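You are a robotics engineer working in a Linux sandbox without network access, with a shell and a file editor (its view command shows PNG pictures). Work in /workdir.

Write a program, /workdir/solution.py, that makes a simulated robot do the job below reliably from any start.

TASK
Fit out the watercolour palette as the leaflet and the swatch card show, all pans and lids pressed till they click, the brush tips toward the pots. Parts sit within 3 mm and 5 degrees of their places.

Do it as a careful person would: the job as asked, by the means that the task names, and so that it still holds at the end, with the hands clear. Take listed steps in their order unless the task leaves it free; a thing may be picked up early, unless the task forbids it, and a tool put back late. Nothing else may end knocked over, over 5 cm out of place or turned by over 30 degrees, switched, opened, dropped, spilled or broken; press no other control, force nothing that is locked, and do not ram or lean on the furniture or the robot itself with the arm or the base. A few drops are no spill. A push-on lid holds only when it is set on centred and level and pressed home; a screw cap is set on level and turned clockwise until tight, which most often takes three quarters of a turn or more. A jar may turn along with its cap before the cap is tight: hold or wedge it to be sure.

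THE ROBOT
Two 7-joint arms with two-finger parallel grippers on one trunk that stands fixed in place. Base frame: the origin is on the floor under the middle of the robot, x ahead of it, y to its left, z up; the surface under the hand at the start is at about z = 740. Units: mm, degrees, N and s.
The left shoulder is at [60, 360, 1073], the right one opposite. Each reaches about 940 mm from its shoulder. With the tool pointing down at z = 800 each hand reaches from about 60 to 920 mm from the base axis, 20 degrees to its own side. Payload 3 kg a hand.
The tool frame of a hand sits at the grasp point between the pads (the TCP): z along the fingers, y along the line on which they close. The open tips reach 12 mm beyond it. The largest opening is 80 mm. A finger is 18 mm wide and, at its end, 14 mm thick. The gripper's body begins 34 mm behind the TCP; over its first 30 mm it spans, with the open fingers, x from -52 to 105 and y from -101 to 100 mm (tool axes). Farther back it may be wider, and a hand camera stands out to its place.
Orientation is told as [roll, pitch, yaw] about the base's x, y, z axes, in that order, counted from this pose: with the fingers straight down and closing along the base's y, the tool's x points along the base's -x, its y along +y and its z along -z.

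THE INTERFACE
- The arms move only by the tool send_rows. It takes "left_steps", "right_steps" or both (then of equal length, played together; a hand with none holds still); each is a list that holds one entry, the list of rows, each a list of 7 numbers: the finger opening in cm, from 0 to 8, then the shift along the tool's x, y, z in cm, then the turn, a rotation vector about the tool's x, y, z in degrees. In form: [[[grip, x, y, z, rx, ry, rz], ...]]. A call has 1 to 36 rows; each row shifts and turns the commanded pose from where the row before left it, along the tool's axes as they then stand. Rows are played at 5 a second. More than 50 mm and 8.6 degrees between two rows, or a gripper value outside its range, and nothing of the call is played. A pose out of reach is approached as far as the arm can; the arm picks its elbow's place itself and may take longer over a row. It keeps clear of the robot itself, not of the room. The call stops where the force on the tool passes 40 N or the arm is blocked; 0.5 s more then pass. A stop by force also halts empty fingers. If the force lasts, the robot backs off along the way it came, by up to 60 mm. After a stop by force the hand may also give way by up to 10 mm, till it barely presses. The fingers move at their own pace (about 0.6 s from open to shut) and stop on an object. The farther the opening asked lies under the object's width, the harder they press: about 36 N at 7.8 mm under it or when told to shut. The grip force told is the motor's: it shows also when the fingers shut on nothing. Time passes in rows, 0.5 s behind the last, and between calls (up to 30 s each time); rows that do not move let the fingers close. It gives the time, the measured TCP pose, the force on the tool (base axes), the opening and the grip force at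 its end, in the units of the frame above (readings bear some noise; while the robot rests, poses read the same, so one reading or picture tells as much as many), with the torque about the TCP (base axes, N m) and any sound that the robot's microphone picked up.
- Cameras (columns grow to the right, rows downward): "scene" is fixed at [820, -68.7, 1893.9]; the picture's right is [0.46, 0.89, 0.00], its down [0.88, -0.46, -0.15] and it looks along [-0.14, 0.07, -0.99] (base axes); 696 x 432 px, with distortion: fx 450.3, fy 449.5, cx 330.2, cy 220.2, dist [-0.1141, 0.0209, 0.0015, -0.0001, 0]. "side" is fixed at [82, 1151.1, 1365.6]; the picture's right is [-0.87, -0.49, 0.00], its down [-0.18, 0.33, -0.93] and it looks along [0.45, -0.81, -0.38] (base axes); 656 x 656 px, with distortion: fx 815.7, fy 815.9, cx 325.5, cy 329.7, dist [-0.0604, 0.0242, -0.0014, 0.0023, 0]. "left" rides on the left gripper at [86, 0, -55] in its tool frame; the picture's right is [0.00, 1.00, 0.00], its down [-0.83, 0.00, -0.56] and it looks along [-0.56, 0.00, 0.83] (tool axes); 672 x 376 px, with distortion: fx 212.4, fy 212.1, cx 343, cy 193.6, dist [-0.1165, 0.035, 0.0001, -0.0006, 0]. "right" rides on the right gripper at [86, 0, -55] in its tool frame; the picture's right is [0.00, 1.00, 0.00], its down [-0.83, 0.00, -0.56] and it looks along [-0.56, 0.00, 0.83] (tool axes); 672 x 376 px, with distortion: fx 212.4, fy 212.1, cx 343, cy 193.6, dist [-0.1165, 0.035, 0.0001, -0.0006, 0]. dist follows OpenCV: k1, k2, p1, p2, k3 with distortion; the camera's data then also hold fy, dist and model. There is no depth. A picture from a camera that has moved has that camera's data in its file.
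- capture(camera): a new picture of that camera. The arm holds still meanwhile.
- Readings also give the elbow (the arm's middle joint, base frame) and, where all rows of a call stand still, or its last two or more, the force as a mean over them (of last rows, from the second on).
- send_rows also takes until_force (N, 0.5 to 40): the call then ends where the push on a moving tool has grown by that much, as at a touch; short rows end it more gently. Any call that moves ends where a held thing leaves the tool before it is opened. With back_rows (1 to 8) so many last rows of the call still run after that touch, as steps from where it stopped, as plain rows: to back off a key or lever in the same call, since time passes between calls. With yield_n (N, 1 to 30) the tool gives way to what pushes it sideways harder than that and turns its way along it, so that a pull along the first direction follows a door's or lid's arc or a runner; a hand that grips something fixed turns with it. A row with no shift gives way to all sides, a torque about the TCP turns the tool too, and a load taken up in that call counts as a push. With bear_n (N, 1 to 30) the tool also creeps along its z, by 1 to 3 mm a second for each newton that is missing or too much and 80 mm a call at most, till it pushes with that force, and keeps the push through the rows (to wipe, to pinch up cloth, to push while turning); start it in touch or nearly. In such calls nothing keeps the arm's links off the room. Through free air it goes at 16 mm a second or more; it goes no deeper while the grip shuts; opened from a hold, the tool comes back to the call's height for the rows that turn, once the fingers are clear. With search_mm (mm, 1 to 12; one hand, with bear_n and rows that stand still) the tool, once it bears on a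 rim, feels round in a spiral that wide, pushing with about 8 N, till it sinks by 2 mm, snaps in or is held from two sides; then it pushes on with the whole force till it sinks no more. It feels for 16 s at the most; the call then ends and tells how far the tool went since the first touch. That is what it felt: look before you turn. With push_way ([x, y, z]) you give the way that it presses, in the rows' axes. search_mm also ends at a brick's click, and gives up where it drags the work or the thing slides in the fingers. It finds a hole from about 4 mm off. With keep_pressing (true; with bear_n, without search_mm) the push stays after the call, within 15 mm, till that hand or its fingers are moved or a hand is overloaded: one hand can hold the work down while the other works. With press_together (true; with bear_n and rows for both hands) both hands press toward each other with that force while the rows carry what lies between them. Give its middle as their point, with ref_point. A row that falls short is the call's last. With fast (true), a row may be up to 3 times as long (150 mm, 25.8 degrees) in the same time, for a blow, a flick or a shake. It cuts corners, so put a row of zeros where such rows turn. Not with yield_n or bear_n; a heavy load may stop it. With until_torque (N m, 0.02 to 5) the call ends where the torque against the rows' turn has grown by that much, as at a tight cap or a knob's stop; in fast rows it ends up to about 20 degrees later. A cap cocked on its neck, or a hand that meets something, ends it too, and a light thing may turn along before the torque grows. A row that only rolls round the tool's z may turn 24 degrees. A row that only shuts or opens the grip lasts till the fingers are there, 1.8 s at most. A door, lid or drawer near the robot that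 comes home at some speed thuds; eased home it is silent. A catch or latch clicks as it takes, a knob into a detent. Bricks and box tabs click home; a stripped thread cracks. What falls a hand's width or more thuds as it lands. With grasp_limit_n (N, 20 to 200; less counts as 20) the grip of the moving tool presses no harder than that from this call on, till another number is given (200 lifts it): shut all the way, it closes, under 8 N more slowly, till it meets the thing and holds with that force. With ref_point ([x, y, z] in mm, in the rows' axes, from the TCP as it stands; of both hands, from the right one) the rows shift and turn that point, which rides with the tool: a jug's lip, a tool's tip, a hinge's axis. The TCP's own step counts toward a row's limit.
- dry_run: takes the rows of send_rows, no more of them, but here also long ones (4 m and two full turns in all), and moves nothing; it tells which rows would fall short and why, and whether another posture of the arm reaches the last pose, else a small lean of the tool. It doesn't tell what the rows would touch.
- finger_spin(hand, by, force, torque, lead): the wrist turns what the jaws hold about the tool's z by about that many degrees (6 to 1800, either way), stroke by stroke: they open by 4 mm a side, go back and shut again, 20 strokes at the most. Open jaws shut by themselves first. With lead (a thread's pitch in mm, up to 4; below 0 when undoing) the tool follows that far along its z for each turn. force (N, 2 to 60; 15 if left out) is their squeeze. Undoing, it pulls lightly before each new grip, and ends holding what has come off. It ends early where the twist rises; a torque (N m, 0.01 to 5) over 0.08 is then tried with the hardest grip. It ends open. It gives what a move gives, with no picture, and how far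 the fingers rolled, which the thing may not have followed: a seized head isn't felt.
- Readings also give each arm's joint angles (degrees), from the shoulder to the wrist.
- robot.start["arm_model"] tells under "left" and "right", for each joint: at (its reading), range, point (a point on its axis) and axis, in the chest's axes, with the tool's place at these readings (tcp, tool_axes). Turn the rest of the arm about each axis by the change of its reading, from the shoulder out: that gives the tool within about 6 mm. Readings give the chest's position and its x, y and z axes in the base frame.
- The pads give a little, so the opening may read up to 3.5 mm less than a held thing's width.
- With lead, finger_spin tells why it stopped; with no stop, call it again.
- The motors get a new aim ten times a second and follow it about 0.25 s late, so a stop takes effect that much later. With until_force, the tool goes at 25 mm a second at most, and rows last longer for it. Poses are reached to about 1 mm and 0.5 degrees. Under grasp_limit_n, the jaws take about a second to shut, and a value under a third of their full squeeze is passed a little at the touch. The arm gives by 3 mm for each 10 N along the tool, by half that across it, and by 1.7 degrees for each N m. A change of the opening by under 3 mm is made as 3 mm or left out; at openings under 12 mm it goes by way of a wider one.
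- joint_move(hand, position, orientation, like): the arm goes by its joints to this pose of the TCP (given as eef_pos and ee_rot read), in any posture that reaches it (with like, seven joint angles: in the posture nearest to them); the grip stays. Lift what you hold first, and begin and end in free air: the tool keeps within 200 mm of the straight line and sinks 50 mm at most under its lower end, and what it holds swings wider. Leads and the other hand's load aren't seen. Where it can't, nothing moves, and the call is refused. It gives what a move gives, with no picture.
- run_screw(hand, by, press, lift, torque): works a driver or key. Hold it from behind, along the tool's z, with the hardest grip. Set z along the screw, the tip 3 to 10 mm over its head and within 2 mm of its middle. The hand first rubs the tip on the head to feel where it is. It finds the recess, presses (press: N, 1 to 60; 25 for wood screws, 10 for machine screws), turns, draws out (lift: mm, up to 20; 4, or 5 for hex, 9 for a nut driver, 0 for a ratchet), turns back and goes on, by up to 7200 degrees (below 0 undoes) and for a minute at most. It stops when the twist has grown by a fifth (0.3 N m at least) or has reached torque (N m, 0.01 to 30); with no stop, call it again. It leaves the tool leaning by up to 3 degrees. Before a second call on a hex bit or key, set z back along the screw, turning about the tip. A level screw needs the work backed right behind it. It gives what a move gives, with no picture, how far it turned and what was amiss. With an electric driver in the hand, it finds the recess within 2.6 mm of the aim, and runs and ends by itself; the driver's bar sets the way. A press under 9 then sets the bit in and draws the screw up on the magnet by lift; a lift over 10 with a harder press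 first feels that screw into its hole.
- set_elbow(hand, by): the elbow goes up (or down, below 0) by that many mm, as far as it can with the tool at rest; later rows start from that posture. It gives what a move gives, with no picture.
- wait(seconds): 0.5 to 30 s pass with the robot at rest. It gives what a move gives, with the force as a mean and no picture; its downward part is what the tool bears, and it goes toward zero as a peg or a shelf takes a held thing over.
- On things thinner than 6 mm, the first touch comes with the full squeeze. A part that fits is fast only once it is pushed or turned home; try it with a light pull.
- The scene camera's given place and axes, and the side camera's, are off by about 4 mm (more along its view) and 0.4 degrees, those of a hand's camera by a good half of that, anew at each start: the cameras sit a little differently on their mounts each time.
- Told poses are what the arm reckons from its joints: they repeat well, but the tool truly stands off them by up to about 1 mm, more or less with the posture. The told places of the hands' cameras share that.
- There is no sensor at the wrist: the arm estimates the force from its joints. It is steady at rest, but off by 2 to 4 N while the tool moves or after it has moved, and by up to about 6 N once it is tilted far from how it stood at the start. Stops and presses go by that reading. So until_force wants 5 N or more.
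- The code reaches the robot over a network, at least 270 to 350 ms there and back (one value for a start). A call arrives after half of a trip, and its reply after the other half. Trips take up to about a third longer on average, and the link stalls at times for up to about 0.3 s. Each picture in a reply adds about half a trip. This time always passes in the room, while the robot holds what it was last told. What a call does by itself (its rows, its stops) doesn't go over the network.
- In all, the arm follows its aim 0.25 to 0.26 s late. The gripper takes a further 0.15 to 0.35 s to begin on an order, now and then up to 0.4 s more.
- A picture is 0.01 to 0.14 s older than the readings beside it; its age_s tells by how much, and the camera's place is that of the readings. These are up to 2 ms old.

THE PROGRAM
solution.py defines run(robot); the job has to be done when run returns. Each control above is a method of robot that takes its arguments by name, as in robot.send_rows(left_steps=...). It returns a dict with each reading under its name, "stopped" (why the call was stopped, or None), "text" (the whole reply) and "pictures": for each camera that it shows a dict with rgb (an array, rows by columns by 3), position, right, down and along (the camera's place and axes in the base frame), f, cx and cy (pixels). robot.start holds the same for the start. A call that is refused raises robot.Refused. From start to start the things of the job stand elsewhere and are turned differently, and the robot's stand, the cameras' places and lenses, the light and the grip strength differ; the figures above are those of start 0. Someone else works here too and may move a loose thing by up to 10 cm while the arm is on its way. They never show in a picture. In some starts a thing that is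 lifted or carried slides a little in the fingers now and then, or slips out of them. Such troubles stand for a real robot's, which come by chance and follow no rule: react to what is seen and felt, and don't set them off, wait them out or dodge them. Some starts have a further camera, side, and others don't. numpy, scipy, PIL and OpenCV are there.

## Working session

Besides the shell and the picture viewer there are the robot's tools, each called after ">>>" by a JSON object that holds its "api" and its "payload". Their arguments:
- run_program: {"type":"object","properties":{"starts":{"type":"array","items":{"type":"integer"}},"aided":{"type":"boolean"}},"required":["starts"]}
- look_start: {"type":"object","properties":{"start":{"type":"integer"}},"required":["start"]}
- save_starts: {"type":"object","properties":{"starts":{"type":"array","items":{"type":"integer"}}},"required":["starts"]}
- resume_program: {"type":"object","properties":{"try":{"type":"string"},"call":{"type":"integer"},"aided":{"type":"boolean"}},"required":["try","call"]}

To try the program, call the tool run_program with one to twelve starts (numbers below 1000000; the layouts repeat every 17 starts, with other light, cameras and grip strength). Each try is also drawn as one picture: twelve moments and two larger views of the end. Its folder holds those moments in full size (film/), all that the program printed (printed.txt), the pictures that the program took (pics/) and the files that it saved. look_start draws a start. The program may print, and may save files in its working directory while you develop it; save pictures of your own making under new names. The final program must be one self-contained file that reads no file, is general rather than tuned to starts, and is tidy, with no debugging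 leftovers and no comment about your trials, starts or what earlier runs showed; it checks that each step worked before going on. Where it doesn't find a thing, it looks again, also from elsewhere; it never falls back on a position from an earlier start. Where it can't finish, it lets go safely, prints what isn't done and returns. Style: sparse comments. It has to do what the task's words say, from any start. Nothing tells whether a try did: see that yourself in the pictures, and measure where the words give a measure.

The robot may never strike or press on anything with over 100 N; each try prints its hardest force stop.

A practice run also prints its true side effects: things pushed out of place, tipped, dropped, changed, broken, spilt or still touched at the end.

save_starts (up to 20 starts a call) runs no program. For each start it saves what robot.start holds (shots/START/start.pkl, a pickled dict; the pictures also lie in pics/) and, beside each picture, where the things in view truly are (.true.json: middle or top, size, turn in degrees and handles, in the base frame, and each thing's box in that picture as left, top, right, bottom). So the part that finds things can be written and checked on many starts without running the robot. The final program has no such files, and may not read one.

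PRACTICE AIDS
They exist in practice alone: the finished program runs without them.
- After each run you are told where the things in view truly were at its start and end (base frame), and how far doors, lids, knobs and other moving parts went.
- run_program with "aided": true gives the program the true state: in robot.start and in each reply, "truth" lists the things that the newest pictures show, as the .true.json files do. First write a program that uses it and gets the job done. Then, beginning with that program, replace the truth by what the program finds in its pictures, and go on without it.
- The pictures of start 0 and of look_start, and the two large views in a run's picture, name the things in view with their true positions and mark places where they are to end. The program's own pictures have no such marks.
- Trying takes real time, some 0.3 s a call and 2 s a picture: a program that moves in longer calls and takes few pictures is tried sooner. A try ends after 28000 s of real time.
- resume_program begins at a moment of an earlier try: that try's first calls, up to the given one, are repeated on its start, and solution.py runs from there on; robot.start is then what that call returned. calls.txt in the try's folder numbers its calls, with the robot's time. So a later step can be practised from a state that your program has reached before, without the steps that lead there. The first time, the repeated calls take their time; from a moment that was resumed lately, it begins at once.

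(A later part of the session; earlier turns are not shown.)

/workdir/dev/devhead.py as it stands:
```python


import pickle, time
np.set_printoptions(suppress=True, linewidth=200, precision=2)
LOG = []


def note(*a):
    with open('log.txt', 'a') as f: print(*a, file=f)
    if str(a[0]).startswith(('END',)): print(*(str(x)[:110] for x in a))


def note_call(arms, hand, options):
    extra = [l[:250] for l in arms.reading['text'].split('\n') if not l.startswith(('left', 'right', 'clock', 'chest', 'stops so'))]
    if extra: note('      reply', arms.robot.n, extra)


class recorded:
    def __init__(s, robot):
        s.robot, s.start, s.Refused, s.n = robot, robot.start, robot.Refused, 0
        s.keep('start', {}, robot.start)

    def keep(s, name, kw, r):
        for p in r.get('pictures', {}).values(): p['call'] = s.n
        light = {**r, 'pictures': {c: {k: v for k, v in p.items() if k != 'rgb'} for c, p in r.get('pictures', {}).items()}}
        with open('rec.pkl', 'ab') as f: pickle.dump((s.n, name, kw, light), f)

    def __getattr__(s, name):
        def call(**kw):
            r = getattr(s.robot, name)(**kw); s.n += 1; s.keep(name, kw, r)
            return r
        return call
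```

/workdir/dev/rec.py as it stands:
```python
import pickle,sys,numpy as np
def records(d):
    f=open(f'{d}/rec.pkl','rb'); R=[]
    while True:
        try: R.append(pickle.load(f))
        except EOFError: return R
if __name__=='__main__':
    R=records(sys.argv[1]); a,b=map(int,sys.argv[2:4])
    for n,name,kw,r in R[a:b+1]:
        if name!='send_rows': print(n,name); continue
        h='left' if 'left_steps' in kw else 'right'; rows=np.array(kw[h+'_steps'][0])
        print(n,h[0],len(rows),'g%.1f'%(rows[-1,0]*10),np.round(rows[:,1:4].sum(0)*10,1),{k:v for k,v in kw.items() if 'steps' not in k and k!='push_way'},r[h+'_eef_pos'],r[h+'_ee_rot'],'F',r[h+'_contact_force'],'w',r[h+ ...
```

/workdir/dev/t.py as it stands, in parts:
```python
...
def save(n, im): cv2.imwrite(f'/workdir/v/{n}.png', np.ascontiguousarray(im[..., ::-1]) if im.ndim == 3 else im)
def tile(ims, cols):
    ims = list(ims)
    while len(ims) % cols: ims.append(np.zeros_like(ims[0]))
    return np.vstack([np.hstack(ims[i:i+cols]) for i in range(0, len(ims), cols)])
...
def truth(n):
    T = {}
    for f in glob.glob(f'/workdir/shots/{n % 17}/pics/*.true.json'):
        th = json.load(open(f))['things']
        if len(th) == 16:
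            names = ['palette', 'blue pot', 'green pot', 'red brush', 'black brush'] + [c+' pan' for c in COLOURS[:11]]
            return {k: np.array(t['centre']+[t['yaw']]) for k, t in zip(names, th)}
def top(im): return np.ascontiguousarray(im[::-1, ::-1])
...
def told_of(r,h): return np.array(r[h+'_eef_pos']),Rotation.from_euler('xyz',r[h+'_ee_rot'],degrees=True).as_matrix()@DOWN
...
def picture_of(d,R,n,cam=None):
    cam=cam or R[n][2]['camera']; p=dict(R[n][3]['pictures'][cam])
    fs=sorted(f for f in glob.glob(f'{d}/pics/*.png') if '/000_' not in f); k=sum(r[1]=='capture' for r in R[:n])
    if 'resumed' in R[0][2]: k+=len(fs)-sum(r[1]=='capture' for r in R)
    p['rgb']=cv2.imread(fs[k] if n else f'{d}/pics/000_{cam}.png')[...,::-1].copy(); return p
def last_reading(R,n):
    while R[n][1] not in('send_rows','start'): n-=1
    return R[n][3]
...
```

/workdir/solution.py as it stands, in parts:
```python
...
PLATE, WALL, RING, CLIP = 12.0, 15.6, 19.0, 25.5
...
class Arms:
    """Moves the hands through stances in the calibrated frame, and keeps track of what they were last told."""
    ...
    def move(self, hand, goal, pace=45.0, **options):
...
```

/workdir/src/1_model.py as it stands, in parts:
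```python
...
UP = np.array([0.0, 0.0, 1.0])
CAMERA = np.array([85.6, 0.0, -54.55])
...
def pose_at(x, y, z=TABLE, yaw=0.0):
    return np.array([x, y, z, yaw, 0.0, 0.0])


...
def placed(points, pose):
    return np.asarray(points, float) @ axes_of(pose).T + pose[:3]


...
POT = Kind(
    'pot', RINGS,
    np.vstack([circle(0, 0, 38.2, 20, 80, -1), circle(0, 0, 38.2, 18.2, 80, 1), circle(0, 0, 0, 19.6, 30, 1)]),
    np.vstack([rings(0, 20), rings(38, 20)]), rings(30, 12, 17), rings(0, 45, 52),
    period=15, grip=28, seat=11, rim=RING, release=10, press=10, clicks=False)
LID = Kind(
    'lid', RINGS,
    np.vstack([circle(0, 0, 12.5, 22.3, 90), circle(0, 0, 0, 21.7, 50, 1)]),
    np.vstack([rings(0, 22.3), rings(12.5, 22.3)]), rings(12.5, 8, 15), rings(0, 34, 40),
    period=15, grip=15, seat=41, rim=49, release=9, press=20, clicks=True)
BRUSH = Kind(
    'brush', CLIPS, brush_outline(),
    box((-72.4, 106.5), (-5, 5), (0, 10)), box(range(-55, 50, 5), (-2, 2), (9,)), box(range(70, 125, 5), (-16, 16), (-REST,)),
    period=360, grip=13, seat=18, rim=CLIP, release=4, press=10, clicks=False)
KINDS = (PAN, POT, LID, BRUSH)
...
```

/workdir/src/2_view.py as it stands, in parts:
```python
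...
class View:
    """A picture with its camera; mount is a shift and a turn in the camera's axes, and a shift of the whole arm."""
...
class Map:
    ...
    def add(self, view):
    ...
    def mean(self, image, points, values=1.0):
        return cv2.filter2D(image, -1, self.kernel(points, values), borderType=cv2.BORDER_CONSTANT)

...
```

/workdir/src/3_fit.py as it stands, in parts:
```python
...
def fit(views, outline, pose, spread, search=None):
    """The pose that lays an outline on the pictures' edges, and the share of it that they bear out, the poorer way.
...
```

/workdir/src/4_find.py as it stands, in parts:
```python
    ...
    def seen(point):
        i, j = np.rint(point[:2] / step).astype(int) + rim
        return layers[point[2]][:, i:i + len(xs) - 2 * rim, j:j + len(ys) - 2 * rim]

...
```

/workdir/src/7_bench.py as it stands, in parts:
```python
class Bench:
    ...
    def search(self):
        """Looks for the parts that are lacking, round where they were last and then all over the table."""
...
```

```bash
cd /workdir; cat >> dev/t.py <<'E'
import re
def nums(s): return np.array([float(x) for x in re.findall(r'-?\d+\.?\d*(?:e-?\d+)?', s)])
def loglines(d): return open(f'{d}/log.txt').read().split('\n')
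def mounts_of(d):
    v = nums([l for l in loglines(d) if l.startswith('calibrated')][-1]); return dict(left=v[6:15], right=v[15:24])
def cview(d, R, n, M, wider=0, opening=None):
    h = R[n][2]['camera']; r = last_reading(R, n); _, A = told_of(r, h); pic = picture_of(d, R, n)
    tool = (np.array(pic['position'])-A@CAMERA+M[h][6:], A)
    v = View(pic, M[h], h, tool, (opening or r[h+'_width'])+wider); v.tool = tool; v.call = n; return v
KIND = {k.name: k for k in KINDS}
def episodes(d):
    out = []
    for l in loglines(d):
        w = l.split()
        if l.startswith('STEP'): out.append(dict(name=w[1]+' '+w[2], kind=KIND[w[2]], hand=re.search("'(left|right)'", l)[1], g=nums(l.split("',")[1]), looks=[], lines=[]))
        if not out: continue
        e = out[-1]; e['lines'].append(l)
        if l.startswith('    confirm') and ',' in l and 'pre' not in e: e['pre'] = nums(l.split(']')[0])[-2:].astype(int); e['pose'] = pose_at(*nums(l.split(']')[1])[:4])
        if l.startswith('    gripped'): e['offset'] = nums(l.split('offset')[1]); e['want'] = 1
        if l.startswith('      slack') and e.pop('want', 0): e['post'] = int(w[2])
        if l.startswith('    in hand'): e['looks'].append(int(w[2]))
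    return out
E
cat > /tmp/a.py <<'E'
exec(open('/workdir/dev/t.py').read())
d=sys.argv[1]; R=records(d); M=mounts_of(d)
for e in episodes(d):
    if not e['looks'] or e['g'][1]: continue
    k=e['kind']; s=''
    for n in [e['pre'][1],e['post']]+e['looks'][:2]:
        v=cview(d,R,n,M,8); p,A=v.tool
        yaw=np.degrees(np.arctan2(-A[1,0],-A[0,0]))
        pose=pose_at(*(p+A@e['offset']-UP*k.height/2),yaw-e['g'][0])
        q,sh=fit([v],k.outline,pose,(1.5,1.5,0,0,0,0),(2,2,0))
        s+=' | %5.2f %5.2f %.2f'%(*((q-pose)[:3]@A)[:2],sh)
    print('%-12s'%e['name'],e['hand'][0],s,[nums(l.split('off')[1]) for l in e['lines'] if l.startswith('    first')][:1])
E
python /tmp/a.py runs/011_start0; python /tmp/a.py runs/011_start5 | head -16
```

```text
yellow pan   r  | -0.27  1.19 0.67 | -0.24  0.54 0.72 | -0.49  0.45 0.72 | -0.39  0.51 0.78 [array([ 0.44, -0.59,  0.04,  0.3 ])]
orange pan   r  | -0.90  0.66 0.64 | -0.68  0.36 0.82 | -0.61  0.31 0.57 | -0.75  0.27 0.75 [array([ 0.68, -0.57, -0.49, -0.2 ])]
red pan      r  | -0.20  1.43 0.81 | -0.06  0.52 0.75 | -0.01  0.46 0.71 | -0.15  0.40 0.78 [array([ 0.27, -0.31,  0.67,  0.96])]
pink pan     l  | -0.69  0.76 0.57 | -0.48  0.44 0.56 |  0.07 -0.20 0.34 | -0.12 -0.22 0.32 [array([-0.06,  0.19,  0.24,  0.2 ])]
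purple pan   l  | -0.57  1.75 0.76 | -0.03 -0.29 0.57 |  0.26 -0.29 0.57 |  0.08 -0.17 0.43 [array([ 0.36, -0.21,  0.2 ,  0.3 ])]
blue pan     l  |  0.64 -0.76 0.61 | -0.60  0.20 0.68 | -0.32 -0.17 0.44 | -0.66 -0.07 0.48 [array([ 0.04, -0.2 , -0.21, -0.05])]
teal pan     l  | -0.23 -0.22 0.69 | -0.83 -0.21 0.36 | -0.26 -0.07 0.40 | -0.67 -0.16 0.36 [array([ 1.07, -0.27, -0.43, -0.55])]
green pan    r  | -0.92 -0.86 0.77 | -0.58  0.15 0.69 | -0.30  0.33 0.56 | -0.56  0.24 0.60 [array([ 0.82, -0.39,  0.07,  0.09])]
beige pan    r  | -0.55  0.69 0.83 | -0.32  0.75 0.81 | -0.48  0.27 0.65 | -0.70  0.67 0.84 [array([ 0.74, -0.4 ,  0.11,  0.2 ])]
brown pan    r  | -0.31 -0.45 0.77 | -0.33  0.46 0.71 | -0.31  0.55 0.62 | -0.26  0.03 0.49 [array([ 0.79, -0.3 ,  0.03,  0.2 ])]
grey pan     r  | -0.48  0.64 0.74 | -0.07  0.52 0.63 |  0.28  0.47 0.58 |  0.05 -0.09 0.48 [array([ 0.72, -0.37,  0.18,  0.3 ])]
black pan    r  | -1.17 -0.26 0.67 | -1.66 -0.31 0.59 | -1.47  0.50 0.51 | -1.60  0.10 0.62 [array([ 0.03, -0.26,  0.03,  0.06])]
blue pot     r  | -1.48  0.88 0.61 | -1.58  0.42 0.56 | -1.15  0.39 0.60 | -1.67  0.23 0.66 [array([0.51, 0.5 , 1.64, 1.35])]
green pot    r  | -2.06  0.21 0.61 | -0.56  0.56 0.84 | -1.05  0.41 0.76 | -0.80  0.49 0.83 [array([ 0.31, -1.28,  1.04,  0.9 ])]
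blue lid     r  | -0.11  0.18 0.69 | -0.07  0.37 0.70 |  0.07  0.41 0.68 | -0.05  0.13 0.66 [array([0.01, 0.91, 8.33, 8.05])]
green lid    r  | -0.44 -0.03 0.62 | -0.72 -0.08 0.63 | -0.54  0.85 0.51 | -0.86  0.35 0.58 [array([-0.3 ,  0.33,  7.2 ,  7.05])]
red brush    l  | -1.01  0.56 0.59 | -1.04 -0.14 0.55 | -1.17  0.26 0.51 | -0.97  0.06 0.49 [array([-0.2 , -0.25,  1.45,  1.16])]
black brush  l  | -0.01  0.01 0.55 |  0.01 -0.11 0.54 | -0.06  0.42 0.73 | -1.36  0.28 0.70 [array([0.34, 0.05, 0.73, 0.45])]
yellow pan   r  | -0.66 -0.43 0.67 | -0.65  0.24 0.65 | -0.92  0.23 0.67 | -0.90  0.16 0.70 [array([ 1.2 ,  0.3 , -0.88, -0.09])]
orange pan   l  |  0.89 -2.09 0.09 |  2.08  3.33 0.12 |  2.49  3.23 0.02 |  1.07  3.28 0.06 [array([-0.35, -0.39, -0.46,  0.35])]
red pan      r  | -0.46  0.14 0.30 | -0.35 -0.65 0.05 | -0.49 -0.43 0.30 | -0.10 -0.75 0.13 [array([0.01, 0.27, 2.37, 2.95])]
pink pan     r  | -1.04  0.17 0.30 | -0.54 -0.58 0.18 | -0.71 -0.14 0.09 | -1.16 -0.20 0.01 [array([ 1.04, -0.42, -0.43,  0.1 ])]
purple pan   l  | -2.01 -2.11 0.02 |  1.26  3.30 0.05 |  2.04  3.29 0.17 |  0.23  3.20 0.07 [array([ 0.74,  0.12, -1.01, -0.1 ])]
blue pan     r  | -0.35  0.09 0.28 | -0.44  0.87 0.10 |  1.31  2.17 0.41 | -0.04 -0.15 0.08 [array([ 0.77, -0.21, -0.33,  0.2 ])]
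teal pan     l  |  1.97 -2.31 0.11 |  1.62  3.33 0.02 | -1.49 -1.69 0.08 |  1.04  3.40 0.13 [array([-0.23, -0.26, -0.3 , -0.45])]
green pan    l  |  2.34 -2.29 0.09 | -4.74  2.38 0.18 | -2.27 -1.44 0.05 []
green pan    l  | -2.66 -2.82 0.15 |  1.01  3.35 0.09 |  2.02  3.20 0.06 |  1.14  3.36 0.12 [array([ 0.27, -0.3 ,  1.14,  1.3 ])]
beige pan    r  |  0.23  0.25 0.30 |  0.26 -0.48 0.04 |  0.36 -0.60 0.07 |  0.51  0.41 0.03 [array([0.83, 0.39, 0.64, 0.69])]
brown pan    l  | -0.03 -2.52 0.04 | -2.56  2.24 0.24 | -0.28  2.48 0.08 | -2.82  2.33 0.07 [array([1.12, 0.4 , 0.2 , 0.2 ])]
grey pan     l  | -1.01 -2.40 0.05 | -2.83  2.25 0.24 | -0.23  2.45 0.07 | -1.80  2.32 0.07 [array([-0.28, -0.31, -0.11, -0.19])]
black pan    r  | -0.13  0.12 0.30 |  0.36 -0.69 0.15 |  0.27 -0.00 0.14 |  2.19 -0.76 0.08 [array([-0.84, -0.  ,  3.16,  3.09])]
green pot    r  | -2.50 -0.56 0.19 |  0.33 -1.34 0.29 | -0.47 -0.95 0.23 | -0.57 -0.38 0.23 [array([ 0.8 , -0.39,  0.4 ,  0.01])]
blue lid     r  |  0.54 -2.64 0.32 |  1.34  0.11 0.33 | -2.56 -0.88 0.23 |  1.61  0.69 0.24 [array([  0.91,  -1.27, -14.96, -15.05])]
blue lid     l  | -2.43  0.62 0.28 |  1.45  1.26 0.17 | -2.14  1.45 0.24 | -2.49 -1.03 0.22 [array([  0.47,  -0.26, -11.76, -11.95])]
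```

```bash
cd /workdir; ls runs/011_start5/pics | grep png | sed -n '1,8p;98,104p' | tr '\n' ' '; ls runs/011_start5/pics | grep -c png; python - <<'E'
import sys; sys.path.insert(0,'dev')
from rec import records
R=records('runs/011_start5'); print(sum(r[1]=='capture' for r in R), [(r[0],r[2]) for r in R if r[1]=='capture'][:5])
E
grep 'calibrated' runs/011_start*/log.txt; grep 'confirm\|in hand' runs/011_start5/log.txt | head -12; du -sh runs; df -h /workdir | tail -1
```

```text
000_left.png 000_right.png 000_scene.png 000_side.png 003_left.png 006_left.png 008_left.png 011_left.png 1156_right.png 1158_right.png 1162_right.png 1164_right.png 1168_right.png 1170_right.png 1172_right.png 361
357 [(3, {'camera': 'left'}), (5, {'camera': 'left'}), (7, {'camera': 'left'}), (9, {'camera': 'left'}), (13, {'camera': 'right'})]
runs/011_start0/log.txt:calibrated [589.25  -0.51 740.   270.01   0.     0.  ] [ 1.69  0.62 -2.95 -0.29 -0.06 -0.19  0.05  0.39  0.08] [-1.55 -0.21  0.15 -0.14 -0.24 -0.1  -0.05 -0.39 -0.01]
runs/011_start0/log.txt:calibrated [589.98   0.34 740.   270.03   0.     0.  ] [ 2.1   0.5  -2.24 -0.36 -0.1  -0.28 -0.08  0.96  0.13] [-0.56  0.34  0.18 -0.12 -0.23 -0.08  0.08 -0.96  0.06]
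runs/011_start5/log.txt:calibrated [586.05  39.46 740.   165.79   0.     0.  ] [-0.63  2.25 -0.46 -0.07 -0.01 -0.25  0.52 -0.16  0.06] [ 0.64 -2.09 -1.53  0.   -0.02 -0.22 -0.52  0.16 -0.01]
runs/011_start5/log.txt:calibrated [585.51  40.15 740.   165.77   0.     0.  ] [-0.81  1.39 -0.34 -0.11 -0.03 -0.3   0.33  0.59  0.08] [ 2.15 -3.07 -2.41 -0.02 -0.09 -0.19 -0.33 -0.59  0.04]
    confirm yellow pan [55] [ 645.08 -243.91  740.    156.41] moved [0.84 0.61 0.   0.42] 0.81
    confirm yellow pan [55, 59] [ 645.44 -244.24  740.    156.39] moved [ 0.36 -0.33  0.   -0.02] 0.67
    in hand 64 [-0.88  4.87 -0.03] 0.32
    in hand 66 [-0.87  4.72  0.02] 0.31
    confirm orange pan [78] [630.94 209.45 740.    12.12] moved [-0.46 -1.88  0.    1.88] 0.82
    confirm orange pan [78, 82] [631.1  209.91 740.    13.56] moved [0.16 0.46 0.   1.45] 0.62
    in hand 87 [-1.28 -5.45 -0.04] 0.22
    in hand 89 [-1.27 -4.22  0.01] 0.13
    confirm red pan [101] [ 565.67 -340.49  740.     27.83] moved [0.03 1.71 0.   1.6 ] 0.83
    confirm red pan [101, 105] [ 566.06 -340.36  740.     26.23] moved [ 0.4   0.12  0.   -1.6 ] 0.81
    in hand 110 [ 0.25 -3.73  0.  ] 0.14
    in hand 112 [ 0.49 -3.76 -0.  ] 0.03
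785M	runs
/dev/vda        252G  2.5G   79G   4% /
```

```bash
cd /workdir; sed -i "s|fs=sorted(f for f in glob.glob(f'{d}/pics/\*.png') if '/000_' not in f)|fs=sorted((f for f in glob.glob(f'{d}/pics/*.png') if '/000_' not in f),key=lambda f:int(f.split('/')[-1].split('_')[0]))|" dev/t.py; python /tmp/a.py runs/011_start5 | head -16
```

```text
yellow pan   r  | -0.66 -0.43 0.67 | -0.65  0.24 0.65 | -0.92  0.23 0.67 | -0.90  0.16 0.70 [array([ 1.2 ,  0.3 , -0.88, -0.09])]
orange pan   l  | -1.17  0.96 0.73 | -1.23  0.32 0.55 | -1.24 -0.42 0.36 | -1.21  0.13 0.50 [array([-0.35, -0.39, -0.46,  0.35])]
red pan      r  | -0.19  0.17 0.81 |  0.48  0.37 0.71 |  0.25 -0.42 0.57 |  0.52  0.16 0.47 [array([0.01, 0.27, 2.37, 2.95])]
pink pan     r  | -1.28  0.22 0.59 | -0.48  0.54 0.67 | -0.38  0.25 0.41 | -0.46  0.44 0.54 [array([ 1.04, -0.42, -0.43,  0.1 ])]
purple pan   l  | -1.92  0.02 0.86 | -2.17  0.45 0.54 | -2.07  0.03 0.61 | -1.93  0.39 0.54 [array([ 0.74,  0.12, -1.01, -0.1 ])]
blue pan     r  | -0.94  0.74 0.71 | -0.99  0.05 0.77 | -1.19  0.16 0.72 | -1.16 -0.18 0.67 [array([ 0.77, -0.21, -0.33,  0.2 ])]
teal pan     l  | -1.44 -0.14 0.71 | -1.63 -0.45 0.45 | -1.87  0.24 0.52 | -1.49  0.67 0.49 [array([-0.23, -0.26, -0.3 , -0.45])]
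green pan    l  | -0.61 -0.60 0.82 | -0.53  0.36 0.58 |  3.00  0.27 0.63 []
green pan    l  | -1.77 -0.84 0.68 | -2.11 -0.49 0.50 | -1.82 -0.25 0.55 | -1.84  0.61 0.67 [array([ 0.27, -0.3 ,  1.14,  1.3 ])]
beige pan    r  | -1.26  0.88 0.57 | -1.27 -0.09 0.54 | -1.46  0.36 0.63 | -1.18  0.15 0.66 [array([0.83, 0.39, 0.64, 0.69])]
brown pan    l  | -0.22 -0.20 0.87 | -0.32  0.32 0.61 | -0.22 -0.14 0.49 | -0.35 -0.05 0.48 [array([1.12, 0.4 , 0.2 , 0.2 ])]
grey pan     l  | -0.72  0.76 0.60 | -1.54 -0.19 0.68 | -0.36  0.57 0.45 | -0.66 -0.38 0.39 [array([-0.28, -0.31, -0.11, -0.19])]
black pan    r  |  0.86 -1.36 0.77 | -0.86  0.31 0.58 | -0.82 -0.10 0.65 | -0.84  0.07 0.46 [array([-0.84, -0.  ,  3.16,  3.09])]
green pot    r  | -1.04  0.94 0.68 | -1.33  0.51 0.68 | -1.39  0.59 0.69 | -1.33  0.55 0.76 [array([ 0.8 , -0.39,  0.4 ,  0.01])]
blue lid     r  | -0.73 -0.09 0.67 | -0.74  0.65 0.60 | -0.52  0.33 0.70 | -0.48  0.41 0.65 [array([  0.91,  -1.27, -14.96, -15.05])]
blue lid     l  | -0.23 -0.21 0.81 | -0.57  0.15 0.78 | -0.45  0.11 0.73 | -0.67  0.11 0.71 [array([  0.47,  -0.26, -11.76, -11.95])]
```

```bash
cd /workdir; cat > /tmp/a.py <<'E'
exec(open('/workdir/dev/t.py').read())
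T=pickle.load(open('dev/truth.pkl','rb'))
rows={}
for d,n in (('runs/011_start0',0),('runs/011_start5',5)):
  R=records(d); M=mounts_of(d); seen=set()
  for e in episodes(d):
    if 'pre' not in e or e['name'] in seen: continue
    seen.add(e['name']); k=e['kind']
    vs=[cview(d,R,c,M) for c in e['pre']]; A=vs[1].tool[1]; ex=A[:,0]*[1,1,0]; ex/=np.linalg.norm(ex)
    t=T[n][e['name']][:3].copy()
    if k is BRUSH: t=placed((-17,0,0),pose_at(*t,T[n][e['name']][3]))
    tn=0 if k in (POT,LID) else 3
    q,sh=fit(vs,k.outline,e['pose'],(2,2,2,tn,0,0))
    s=[fit([v],k.outline,e['pose'],(2,2,0,tn,0,0))[0] for v in vs]
    r=[q[2]-e['pose'][2],(q[:3]-t)@ex]+[(p[:3]-t)@ex for p in s]+[(e['pose'][:3]-t)@ex]
    if np.abs(r).max()<8: rows.setdefault((k.name,n,e['hand']),[]).append(r)
print('dz, x(zfree), x(high), x(low), x(two)')
for k,r in sorted(rows.items()): print(k,len(r),np.mean(r,0),np.std(r,0))
E
python /tmp/a.py
```

```text
dz, x(zfree), x(high), x(low), x(two)
('brush', 0, 'left') 2 [0.94 0.86 0.96 0.65 0.66] [0.09 0.13 0.01 0.17 0.16]
('lid', 0, 'right') 2 [ 0.42  0.04 -0.11 -0.59 -0.26] [0.12 0.23 0.2  0.12 0.16]
('lid', 5, 'right') 1 [ 0.64 -0.45 -0.66 -1.66 -0.99] [0. 0. 0. 0. 0.]
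('pan', 0, 'left') 4 [ 0.8   0.3  -0.04 -0.78 -0.53] [0.29 0.27 0.07 0.2  0.08]
('pan', 0, 'right') 8 [ 1.55 -0.08 -0.51 -1.29 -0.79] [1.74 0.47 0.42 0.66 0.34]
('pan', 5, 'left') 7 [ 1.12  0.95  0.35 -1.1  -0.01] [0.66 0.5  0.43 0.58 0.38]
('pan', 5, 'right') 5 [ 0.85 -0.38 -0.81 -1.93 -1.08] [0.31 1.3  1.21 1.12 1.24]
('pot', 0, 'right') 2 [ 0.03 -1.8  -1.82 -2.56 -1.79] [0.26 0.13 0.31 0.84 0.31]
('pot', 5, 'right') 1 [ 1.27 -0.06 -0.66 -2.31 -1.03] [0. 0. 0. 0. 0.]
```

```bash
cd /workdir; grep -A36 'STEP green pan 433' runs/011_start5/log.txt | grep -v 'slack\|move' | cut -c1-200; cat > /tmp/a.py <<'E'
exec(open('/workdir/dev/t.py').read())
d='runs/011_start5'; R=records(d); M=mounts_of(d)
e=[e for e in episodes(d) if e['name']=='green pan'][0]
ims=[]
for n in (e['post'],e['looks'][0]):
    v=cview(d,R,n,M); ims.append(top(cv2.resize(v.rgb[130:250,250:430],None,fx=3.5,fy=3.5,interpolation=cv2.INTER_CUBIC)))
save('a',tile(ims,2))
E
python /tmp/a.py; grep -B12 -A6 'TROUBLE.*grey pan is not' runs/011_start0/log.txt | grep -v 'slack\|move' | cut -c1-200;  grep -A22 'TROUBLE.*grey pan is not' runs/011_start0/log.txt | grep -v 'slack\|move' | tail -5| cut -c1-200
```

```text
STEP green pan 433.6 ('left', 180, 0, 0, array([671.43,  19.66, 752.  , 165.68]))
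    gripped 28.8 33.3 offset [-0.91 -0.   12.09]
    in hand 243 [3.02 4.76 0.04] 0.32
TROUBLE 243 the green pan has slid in the fingers
      bear 6 {} [ 525.92 -137.    760.48  -79.2     0.4    -0.1 ] [-0.5, 0.5, 5.0] True
      bear 1 {} [ 524.62 -136.5   760.68  -79.2     0.3    -0.2 ] [-0.2, -0.1, 1.5] True
STEP green pan 467.2 ('left', 180, 0, 0, array([671.43,  19.66, 752.  , 165.68]))
    gripped 28.8 33.1 offset [-0.07 -0.   12.48]
    in hand 263 [-1.85  4.15  0.03] 0.19
      bear 1 {} [586.34  36.83 769.51  90.9    0.8    0.1 ] [0.7, 0.6, 0.2] True
    review brown pan [286] [-0.52 -0.11  0.  ] 0.25 0.77
  colours [('black', 0.5, 2.7), ('grey', 3.9, 2.7)]
  colours [('black', 0.5, 2.7), ('grey', 3.9, 2.7)]
STEP grey pan 496.8 ('right', 0, 0, 0, array([586.47,   9.12, 752.  , 450.46]))
TROUBLE 289 the grey pan is not where it was
palette again [588.18   0.92 740.   270.5    0.     0.  ] 0.682876000943256
palette again [588.18   0.92 740.   270.5    0.     0.  ] 0.682876000943256
    palette [292, 294] [588.18   0.89 740.07 270.51   0.04   0.08] 0.68
  seen pan [463.94 103.84 740.   172.5 ] 0.78 [0.24 0.55 0.15] 1
  seen pan [480.44  94.36 740.   160.24] 0.58 [0.23 0.46 2.59] 0
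STEP grey pan 535.2 ('right', 0, 0, 0, array([586.61,   8.88, 752.  , 450.51]))
```

View /workdir/v/a.png

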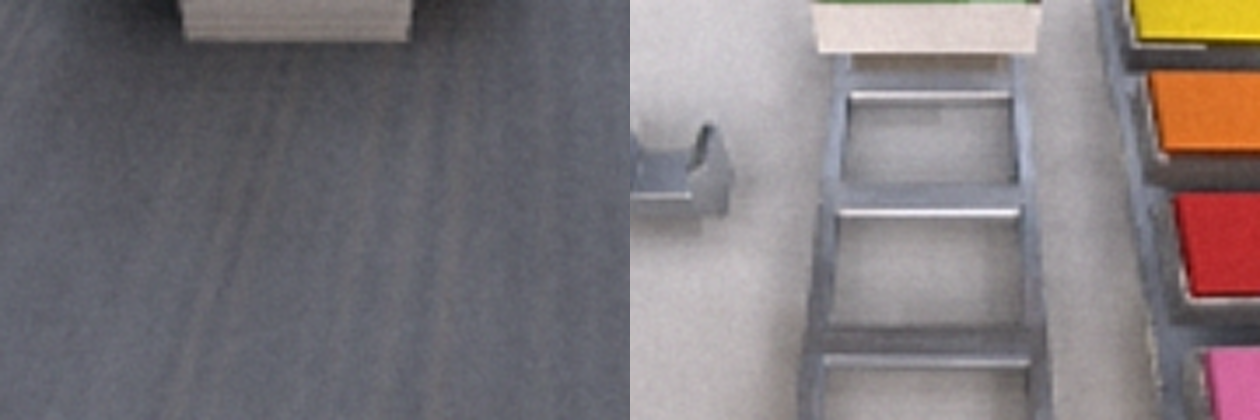

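```bash
cd /workdir; grep 'confirm green pan' runs/011_start5/log.txt;  grep 'confirm grey pan\|confirm None' runs/011_start0/log.txt; grep 'seen pan' runs/011_start0/log.txt | sed -n '11,14p'
```

```text
    confirm green pan [234] [ 524.84 -135.84  740.    100.24] moved [ 0.46  1.06  0.   -1.37] 0.82
    confirm green pan [234, 238] [ 524.58 -136.72  740.    100.65] moved [-0.26 -0.87  0.    0.41] 0.59
    confirm green pan [253] [ 525.5  -135.69  740.   -258.72] moved [0.74 1.77 0.   0.48] 0.73
    confirm green pan [253, 257] [ 525.17 -135.24  740.   -258.41] moved [-0.33  0.45  0.    0.31] 0.59
    confirm None pan [52, 54] [428.45 -17.06 740.   170.82] moved [-4.18 -0.58  0.   -2.1 ] 0.49
    confirm grey pan [289] [424.22 -11.3  740.   167.75] moved [-4.23  5.77  0.   -3.07] 0.0
    confirm None pan [300, 302] [462.36 105.5  740.   172.44] moved [-1.58  1.65  0.   -0.06] 0.65
    confirm grey pan [305] [462.52 106.53 740.   172.34] moved [ 0.17  1.03  0.   -0.11] 0.71
    confirm grey pan [305, 309] [462.1  105.98 740.   172.43] moved [-0.42 -0.54  0.    0.09] 0.67
  seen pan [692.7  336.93 740.    75.26] 1.25 [0.61 0.66 0.56] 2
  seen pan [432.62 -16.49 740.   172.92] 0.76 [0.5  0.41 3.69] 1
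  seen pan [462.63 106.58 740.   162.71] 0.76 [0.26 0.51 0.2 ] 0
  seen pan [915.42 222.14 740.     1.02] 0.72 [0.23 0.5  0.21] 0
```

```bash
cd /workdir
cat > dev/e6.py <<'E'

def run(robot):
    robot = recorded(robot)
    a = Arms(robot); h = 'right'
    def q(t): print(t, np.round(a.reading[h+'_joint angles']), np.round(a.reading[h+'_elbow']), a.reading[h+'_eef_pos'], a.reading['clock'])
    S = lambda *s: np.array(s, float)
    a.move('left', S(600, 540, 920, 0, 0, 0)); print(a.reading['left_joint angles'])
    for i in range(4):
        a.move(h, S(600, -540, 920, 0, 0, 0)); q('new')
        a.move(h, S(560, 20, 900, (160, 60)[i % 2], 0, 0)); q('  out')
    for i in range(3):
        a.move(h, S(400, -520, 950, 0, 0, 0)); q('old')
        a.move(h, S(560, 20, 900, 0, 0, 0)); q('  out')
    a.move(h, S(400, -520, 950, 0, 0, 0)); q('old')
    a.reading = robot.set_elbow(hand=h, by=150); q('elbow'); print(a.reading['text'][-300:])
    a.move(h, S(560, 20, 900, 0, 0, 0)); q('  out')
    a.reading = robot.set_elbow(hand=h, by=150); q('elbow')
    a.move(h, S(600, -540, 920, 0, 0, 0)); q('new')
    a.reading = robot.set_elbow(hand=h, by=150); q('elbow')
    a.reading = robot.set_elbow(hand=h, by=-60); q('elbow down')
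    a.reading = robot.joint_move(hand=h, position=[600, -540, 920], orientation=[0, 0, 0], like=[-18, 20, 0, 112, 0, 48, -18]); q('joint')
E
cat src/[1-5]*.py dev/devhead.py dev/e6.py > solution.py
```

```text
(no output)
```

>>> {"api": "run_program", "payload": {"starts": [0]}}

```text
start 0: the program ran to its end; ended at 81 s after 23 calls; force stops 0; side effects: none; picture: runs/012_start0/film.png
truly, at the start (base frame, mm): watercolour palette middle [590.0, 0.0, 753.0], turned -90.0 degrees; water pot middle [863.0, -423.0, 759.0], turned -87.0 degrees; water pot middle [684.0, -297.0, 759.0], turned -107.0 degrees; watercolour brush middle [757.0, 202.0, 758.0], turned -87.0 degrees; watercolour brush middle [717.0, 200.0, 758.0], turned -87.0 degrees; watercolour pan middle [425.0, -430.0, 746.0], turned 0.0 degrees; watercolour pan middle [450.0, 211.0, 746.0], turned 143.0 degrees; watercolour pan middle [577.0, -331.0, 746.0], turned 92.0 degrees; watercolour pan middle [550.0, 244.0, 746.0], turned -2.0 degrees; watercolour pan middle [693.0, 336.0, 746.0], turned 76.0 degrees; watercolour pan middle [515.0, -189.0, 746.0], turned 40.0 degrees; watercolour pan middle [719.0, 60.0, 746.0], turned 159.0 degrees; watercolour pan middle [738.0, -172.0, 746.0], turned -7.0 degrees; watercolour pan middle [484.0, -270.0, 746.0], turned -156.0 degrees; watercolour pan middle [411.0, -14.0, 746.0], turned 172.0 degrees; watercolour pan middle [463.0, 105.0, 746.0], turned 172.0 degrees
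truly, at the end (base frame, mm): watercolour palette middle [590.0, 0.0, 753.0], turned -90.0 degrees; water pot middle [863.0, -423.0, 759.0], turned -87.0 degrees; water pot middle [684.0, -297.0, 759.0], turned -107.0 degrees; watercolour brush middle [757.0, 202.0, 758.0], turned -87.0 degrees; watercolour brush middle [717.0, 200.0, 758.0], turned -87.0 degrees; watercolour pan middle [425.0, -430.0, 746.0], turned 0.0 degrees; watercolour pan middle [450.0, 211.0, 746.0], turned 143.0 degrees; watercolour pan middle [577.0, -331.0, 746.0], turned 92.0 degrees; watercolour pan middle [550.0, 244.0, 746.0], turned -2.0 degrees; watercolour pan middle [693.0, 336.0, 746.0], turned 76.0 degrees; watercolour pan middle [515.0, -189.0, 746.0], turned 40.0 degrees; watercolour pan middle [719.0, 60.0, 746.0], turned 159.0 degrees; watercolour pan middle [738.0, -172.0, 746.0], turned -7.0 degrees; watercolour pan middle [484.0, -270.0, 746.0], turned -156.0 degrees; watercolour pan middle [411.0, -14.0, 746.0], turned 172.0 degrees; watercolour pan middle [463.0, 105.0, 746.0], turned 172.0 degrees
[-9.7, 15.4, -8.9, 122.7, 3.5, 42.2, -20.9]
new [ -6.  15. -13. 123.   5.  42. -22.] [ 219. -395. 1356.] [599.6, -539.8, 919.9] 5.5
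  out [  15.   28.   24.  109.  -16.   46. -113.] [ 259. -271. 1317.] [559.1, 20.6, 899.0] 10.7
new [ -8.  16. -10. 122.   4.  42. -21.] [ 219. -398. 1356.] [599.7, -540.6, 919.3] 16.0
  out [ 26.  26.  12. 109.  -8.  45. -18.] [ 243. -251. 1321.] [560.3, 20.4, 900.6] 19.7
new [ -7.  16. -12. 122.   5.  42. -22.] [ 220. -397. 1355.] [600.0, -540.2, 919.1] 23.4
  out [  16.   28.   23.  109.  -15.   46. -113.] [ 258. -270. 1317.] [561.3, 20.0, 899.4] 28.7
new [ -7.  16. -11. 122.   5.  42. -22.] [ 220. -397. 1355.] [599.7, -539.7, 918.5] 33.9
  out [ 26.  26.  12. 109.  -7.  45. -18.] [ 243. -251. 1320.] [561.5, 20.3, 899.7] 37.5
old [-10. -19. -16. 159.  -8.  40. -19.] [  26. -377. 1397.] [398.9, -519.4, 950.7] 41.1
  out [ 24.  26.  14. 109.  -9.  45.  43.] [ 246. -255. 1320.] [561.1, 19.8, 900.0] 45.5
old [-11. -19. -15. 158.  -8.  40. -20.] [  29. -376. 1398.] [400.0, -519.3, 950.2] 49.8
  out [ 23.  27.  15. 109.  -9.  45.  43.] [ 247. -256. 1320.] [561.4, 19.8, 899.7] 53.6
old [-12. -19. -14. 159.  -7.  40. -20.] [  29. -374. 1398.] [399.3, -519.1, 949.6] 57.2
  out [ 23.  27.  15. 109. -10.  45.  43.] [ 248. -257. 1320.] [560.6, 20.1, 900.1] 60.9
old [-12. -19. -14. 159.  -7.  40. -20.] [  29. -373. 1398.] [399.3, -519.3, 950.2] 64.6
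elbow [-12. -19. -14. 159.  -7.  40. -20.] [  29. -373. 1398.] [399.7, -519.1, 950.2] 65.7
th: 80.0
right_finger_force: 0.0
right_joint angles: [-12.4, -19.0, -13.7, 158.6, -6.8, 40.1, -20.1]
right_elbow: [28.9, -372.9, 1398.0]
right hand out of reach, approached as far as the arm can: row 1
chest position: [0.1, 0.1, 1073.1]
chest axes: [[1.0, 0.0, 0.0], [0.0, 1.0, 0.0], [0.0, 0.0, 1.0]]
  out [ 22.  27.  16. 109. -10.  45.  44.] [ 249. -258. 1319.] [561.4, 20.5, 900.2] 69.5
elbow [ 22.  27.  16. 109. -10.  45.  44.] [ 249. -258. 1319.] [561.5, 20.1, 900.3] 70.6
new [-17.  15.  -2. 123.   1.  42. -19.] [ 215. -410. 1356.] [599.1, -541.0, 919.0] 74.2
elbow [-17.  15.  -2. 123.   1.  42. -19.] [ 215. -409. 1356.] [599.3, -540.4, 919.6] 75.4
elbow down [ 48.  41. -71. 119.  48.  56. -50.] [ 271. -246. 1295.] [599.7, -540.4, 920.1] 77.9
joint [-14.  15.  -5. 123.   2.  42. -20.] [ 217. -405. 1356.] [600.3, -540.0, 919.7] 80.8
```

```bash
cd /workdir; grep -l 'left the tool' runs/*/printed.txt runs/*/calls.txt runs/*/log.txt 2>/dev/null; grep -B4 -A3 'left the tool' runs/00[789]*/printed.txt | cut -c1-260 | head -40; python dev/rec.py runs/011_start0 414 419 | cut -c1-250;  python dev/rec.py runs/011_start5 239 243 | cut -c1-250; head -5 runs/011_start0/calls.txt
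```

```text
runs/010_start0/printed.txt
runs/011_start0/printed.txt
runs/011_start5/printed.txt
runs/008_start0/log.txt
runs/010_start0/log.txt
runs/011_start0/log.txt
runs/011_start5/log.txt
414 capture
415 r 3 g0.0 [0. 0. 0.] {} [666.0, -452.2, 754.9] [0.2, 0.0, -45.4] F [0.4, -0.1, -1.3] w 44.1 36.0 t 711.3 []
416 capture
417 r 4 g0.0 [  0.    0.2 -71.1] {} [665.8, -452.6, 826.0] [0.2, 0.0, -45.4] F [-0.3, 0.5, -3.0] w 44.1 35.9 t 713.4 []
418 r 12 g0.0 [269.1 235.6   0.4] {} [654.4, -287.3, 825.5] [-0.2, -0.2, -44.6] F [0.2, -0.7, -3.3] w 0.0 27.0 t 715.3 ['stopped in row 6 (right hand): the held thing left the tool; the commanded pose is now the measured one']
419 r 3 g0.0 [0. 0. 0.] {} [654.4, -287.6, 825.5] [-0.1, -0.2, -44.6] F [0.2, -0.2, -2.9] w 0.0 26.8 t 716.8 []
239 l 3 g0.0 [0. 0. 0.] {} [524.5, -135.5, 757.8] [-0.4, -0.1, -79.9] F [-0.3, 0.0, -0.6] w 28.8 33.3 t 447.1 []
240 capture
241 l 3 g0.0 [ -0.1  -0.3 -47.1] {} [524.1, -135.4, 805.2] [-0.4, -0.1, -79.9] F [0.8, 0.1, 0.3] w 28.8 32.8 t 449.0 []
242 l 10 g0.0 [ 26.8 199.8  -0.7] {} [669.1, 20.2, 806.2] [0.5, -0.1, -14.5] F [0.2, 0.7, 0.1] w 28.8 33.6 t 451.9 []
243 capture
1 2.5 s send_rows
2 4.5 s send_rows
3 4.9 s capture
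4 6.9 s send_rows
5 7.2 s capture
```

```bash
cd /workdir; grep -B5 -A3 'left the tool' runs/008_start0/log.txt | cut -c1-300 | head -30; cat runs/008_start0/calls.txt | wc -l
```

```text
PAN 1 (0, 0)
None z 829.1 err [ 2.7  0.2 -0.9] F [-1.4, -0.7, -4.3] w 49.9 0.2 ['stops so far: 1, the hardest at 42 N'] t 37.2
None z 785.6 err [-1.5 -1.   0.6] F [1.6, -0.1, -2.6] w 49.9 0.1 ['stops so far: 1, the hardest at 42 N'] t 39.1
None z 757.3 err [-0.8  0.  -0.2] F [-0.4, 0.6, -2.8] w 49.9 0.0 ['stops so far: 1, the hardest at 42 N'] t 40.4
grip z 757.3 err [-0.6 -0.1 -0.1] F [0.4, 1.0, -1.9] w 28.8 35.9 ['stops so far: 1, the hardest at 42 N'] t 42.4
None z 799.6 err [-0.4 -0.7 -0.4] F [-0.3, 1.6, -3.0] w 0.0 26.3 ['stops so far: 1, the hardest at 42 N', 'stopped in row 3 (right hand): the held thing left the tool; the commanded pose is now the measured one'] t 44.0
None z 799.4 err [-0.9 -0.1 -0.6] F [1.9, -3.6, -1.8] w 0.0 26.5 ['stops so far: 1, the hardest at 42 N'] t 47.6
hover z 776.4 err [-0.7  1.3  0.4] F [-0.7, 0.0, -1.3] w 0.0 26.4 ['stops so far: 1, the hardest at 42 N'] t 48.8
down z 769.5 err [-0.2  0.2 -0.5] F [1.9, -0.2, -1.6] w 0.0 26.4 ['stops so far: 1, the hardest at 42 N'] t 50.4
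86
```

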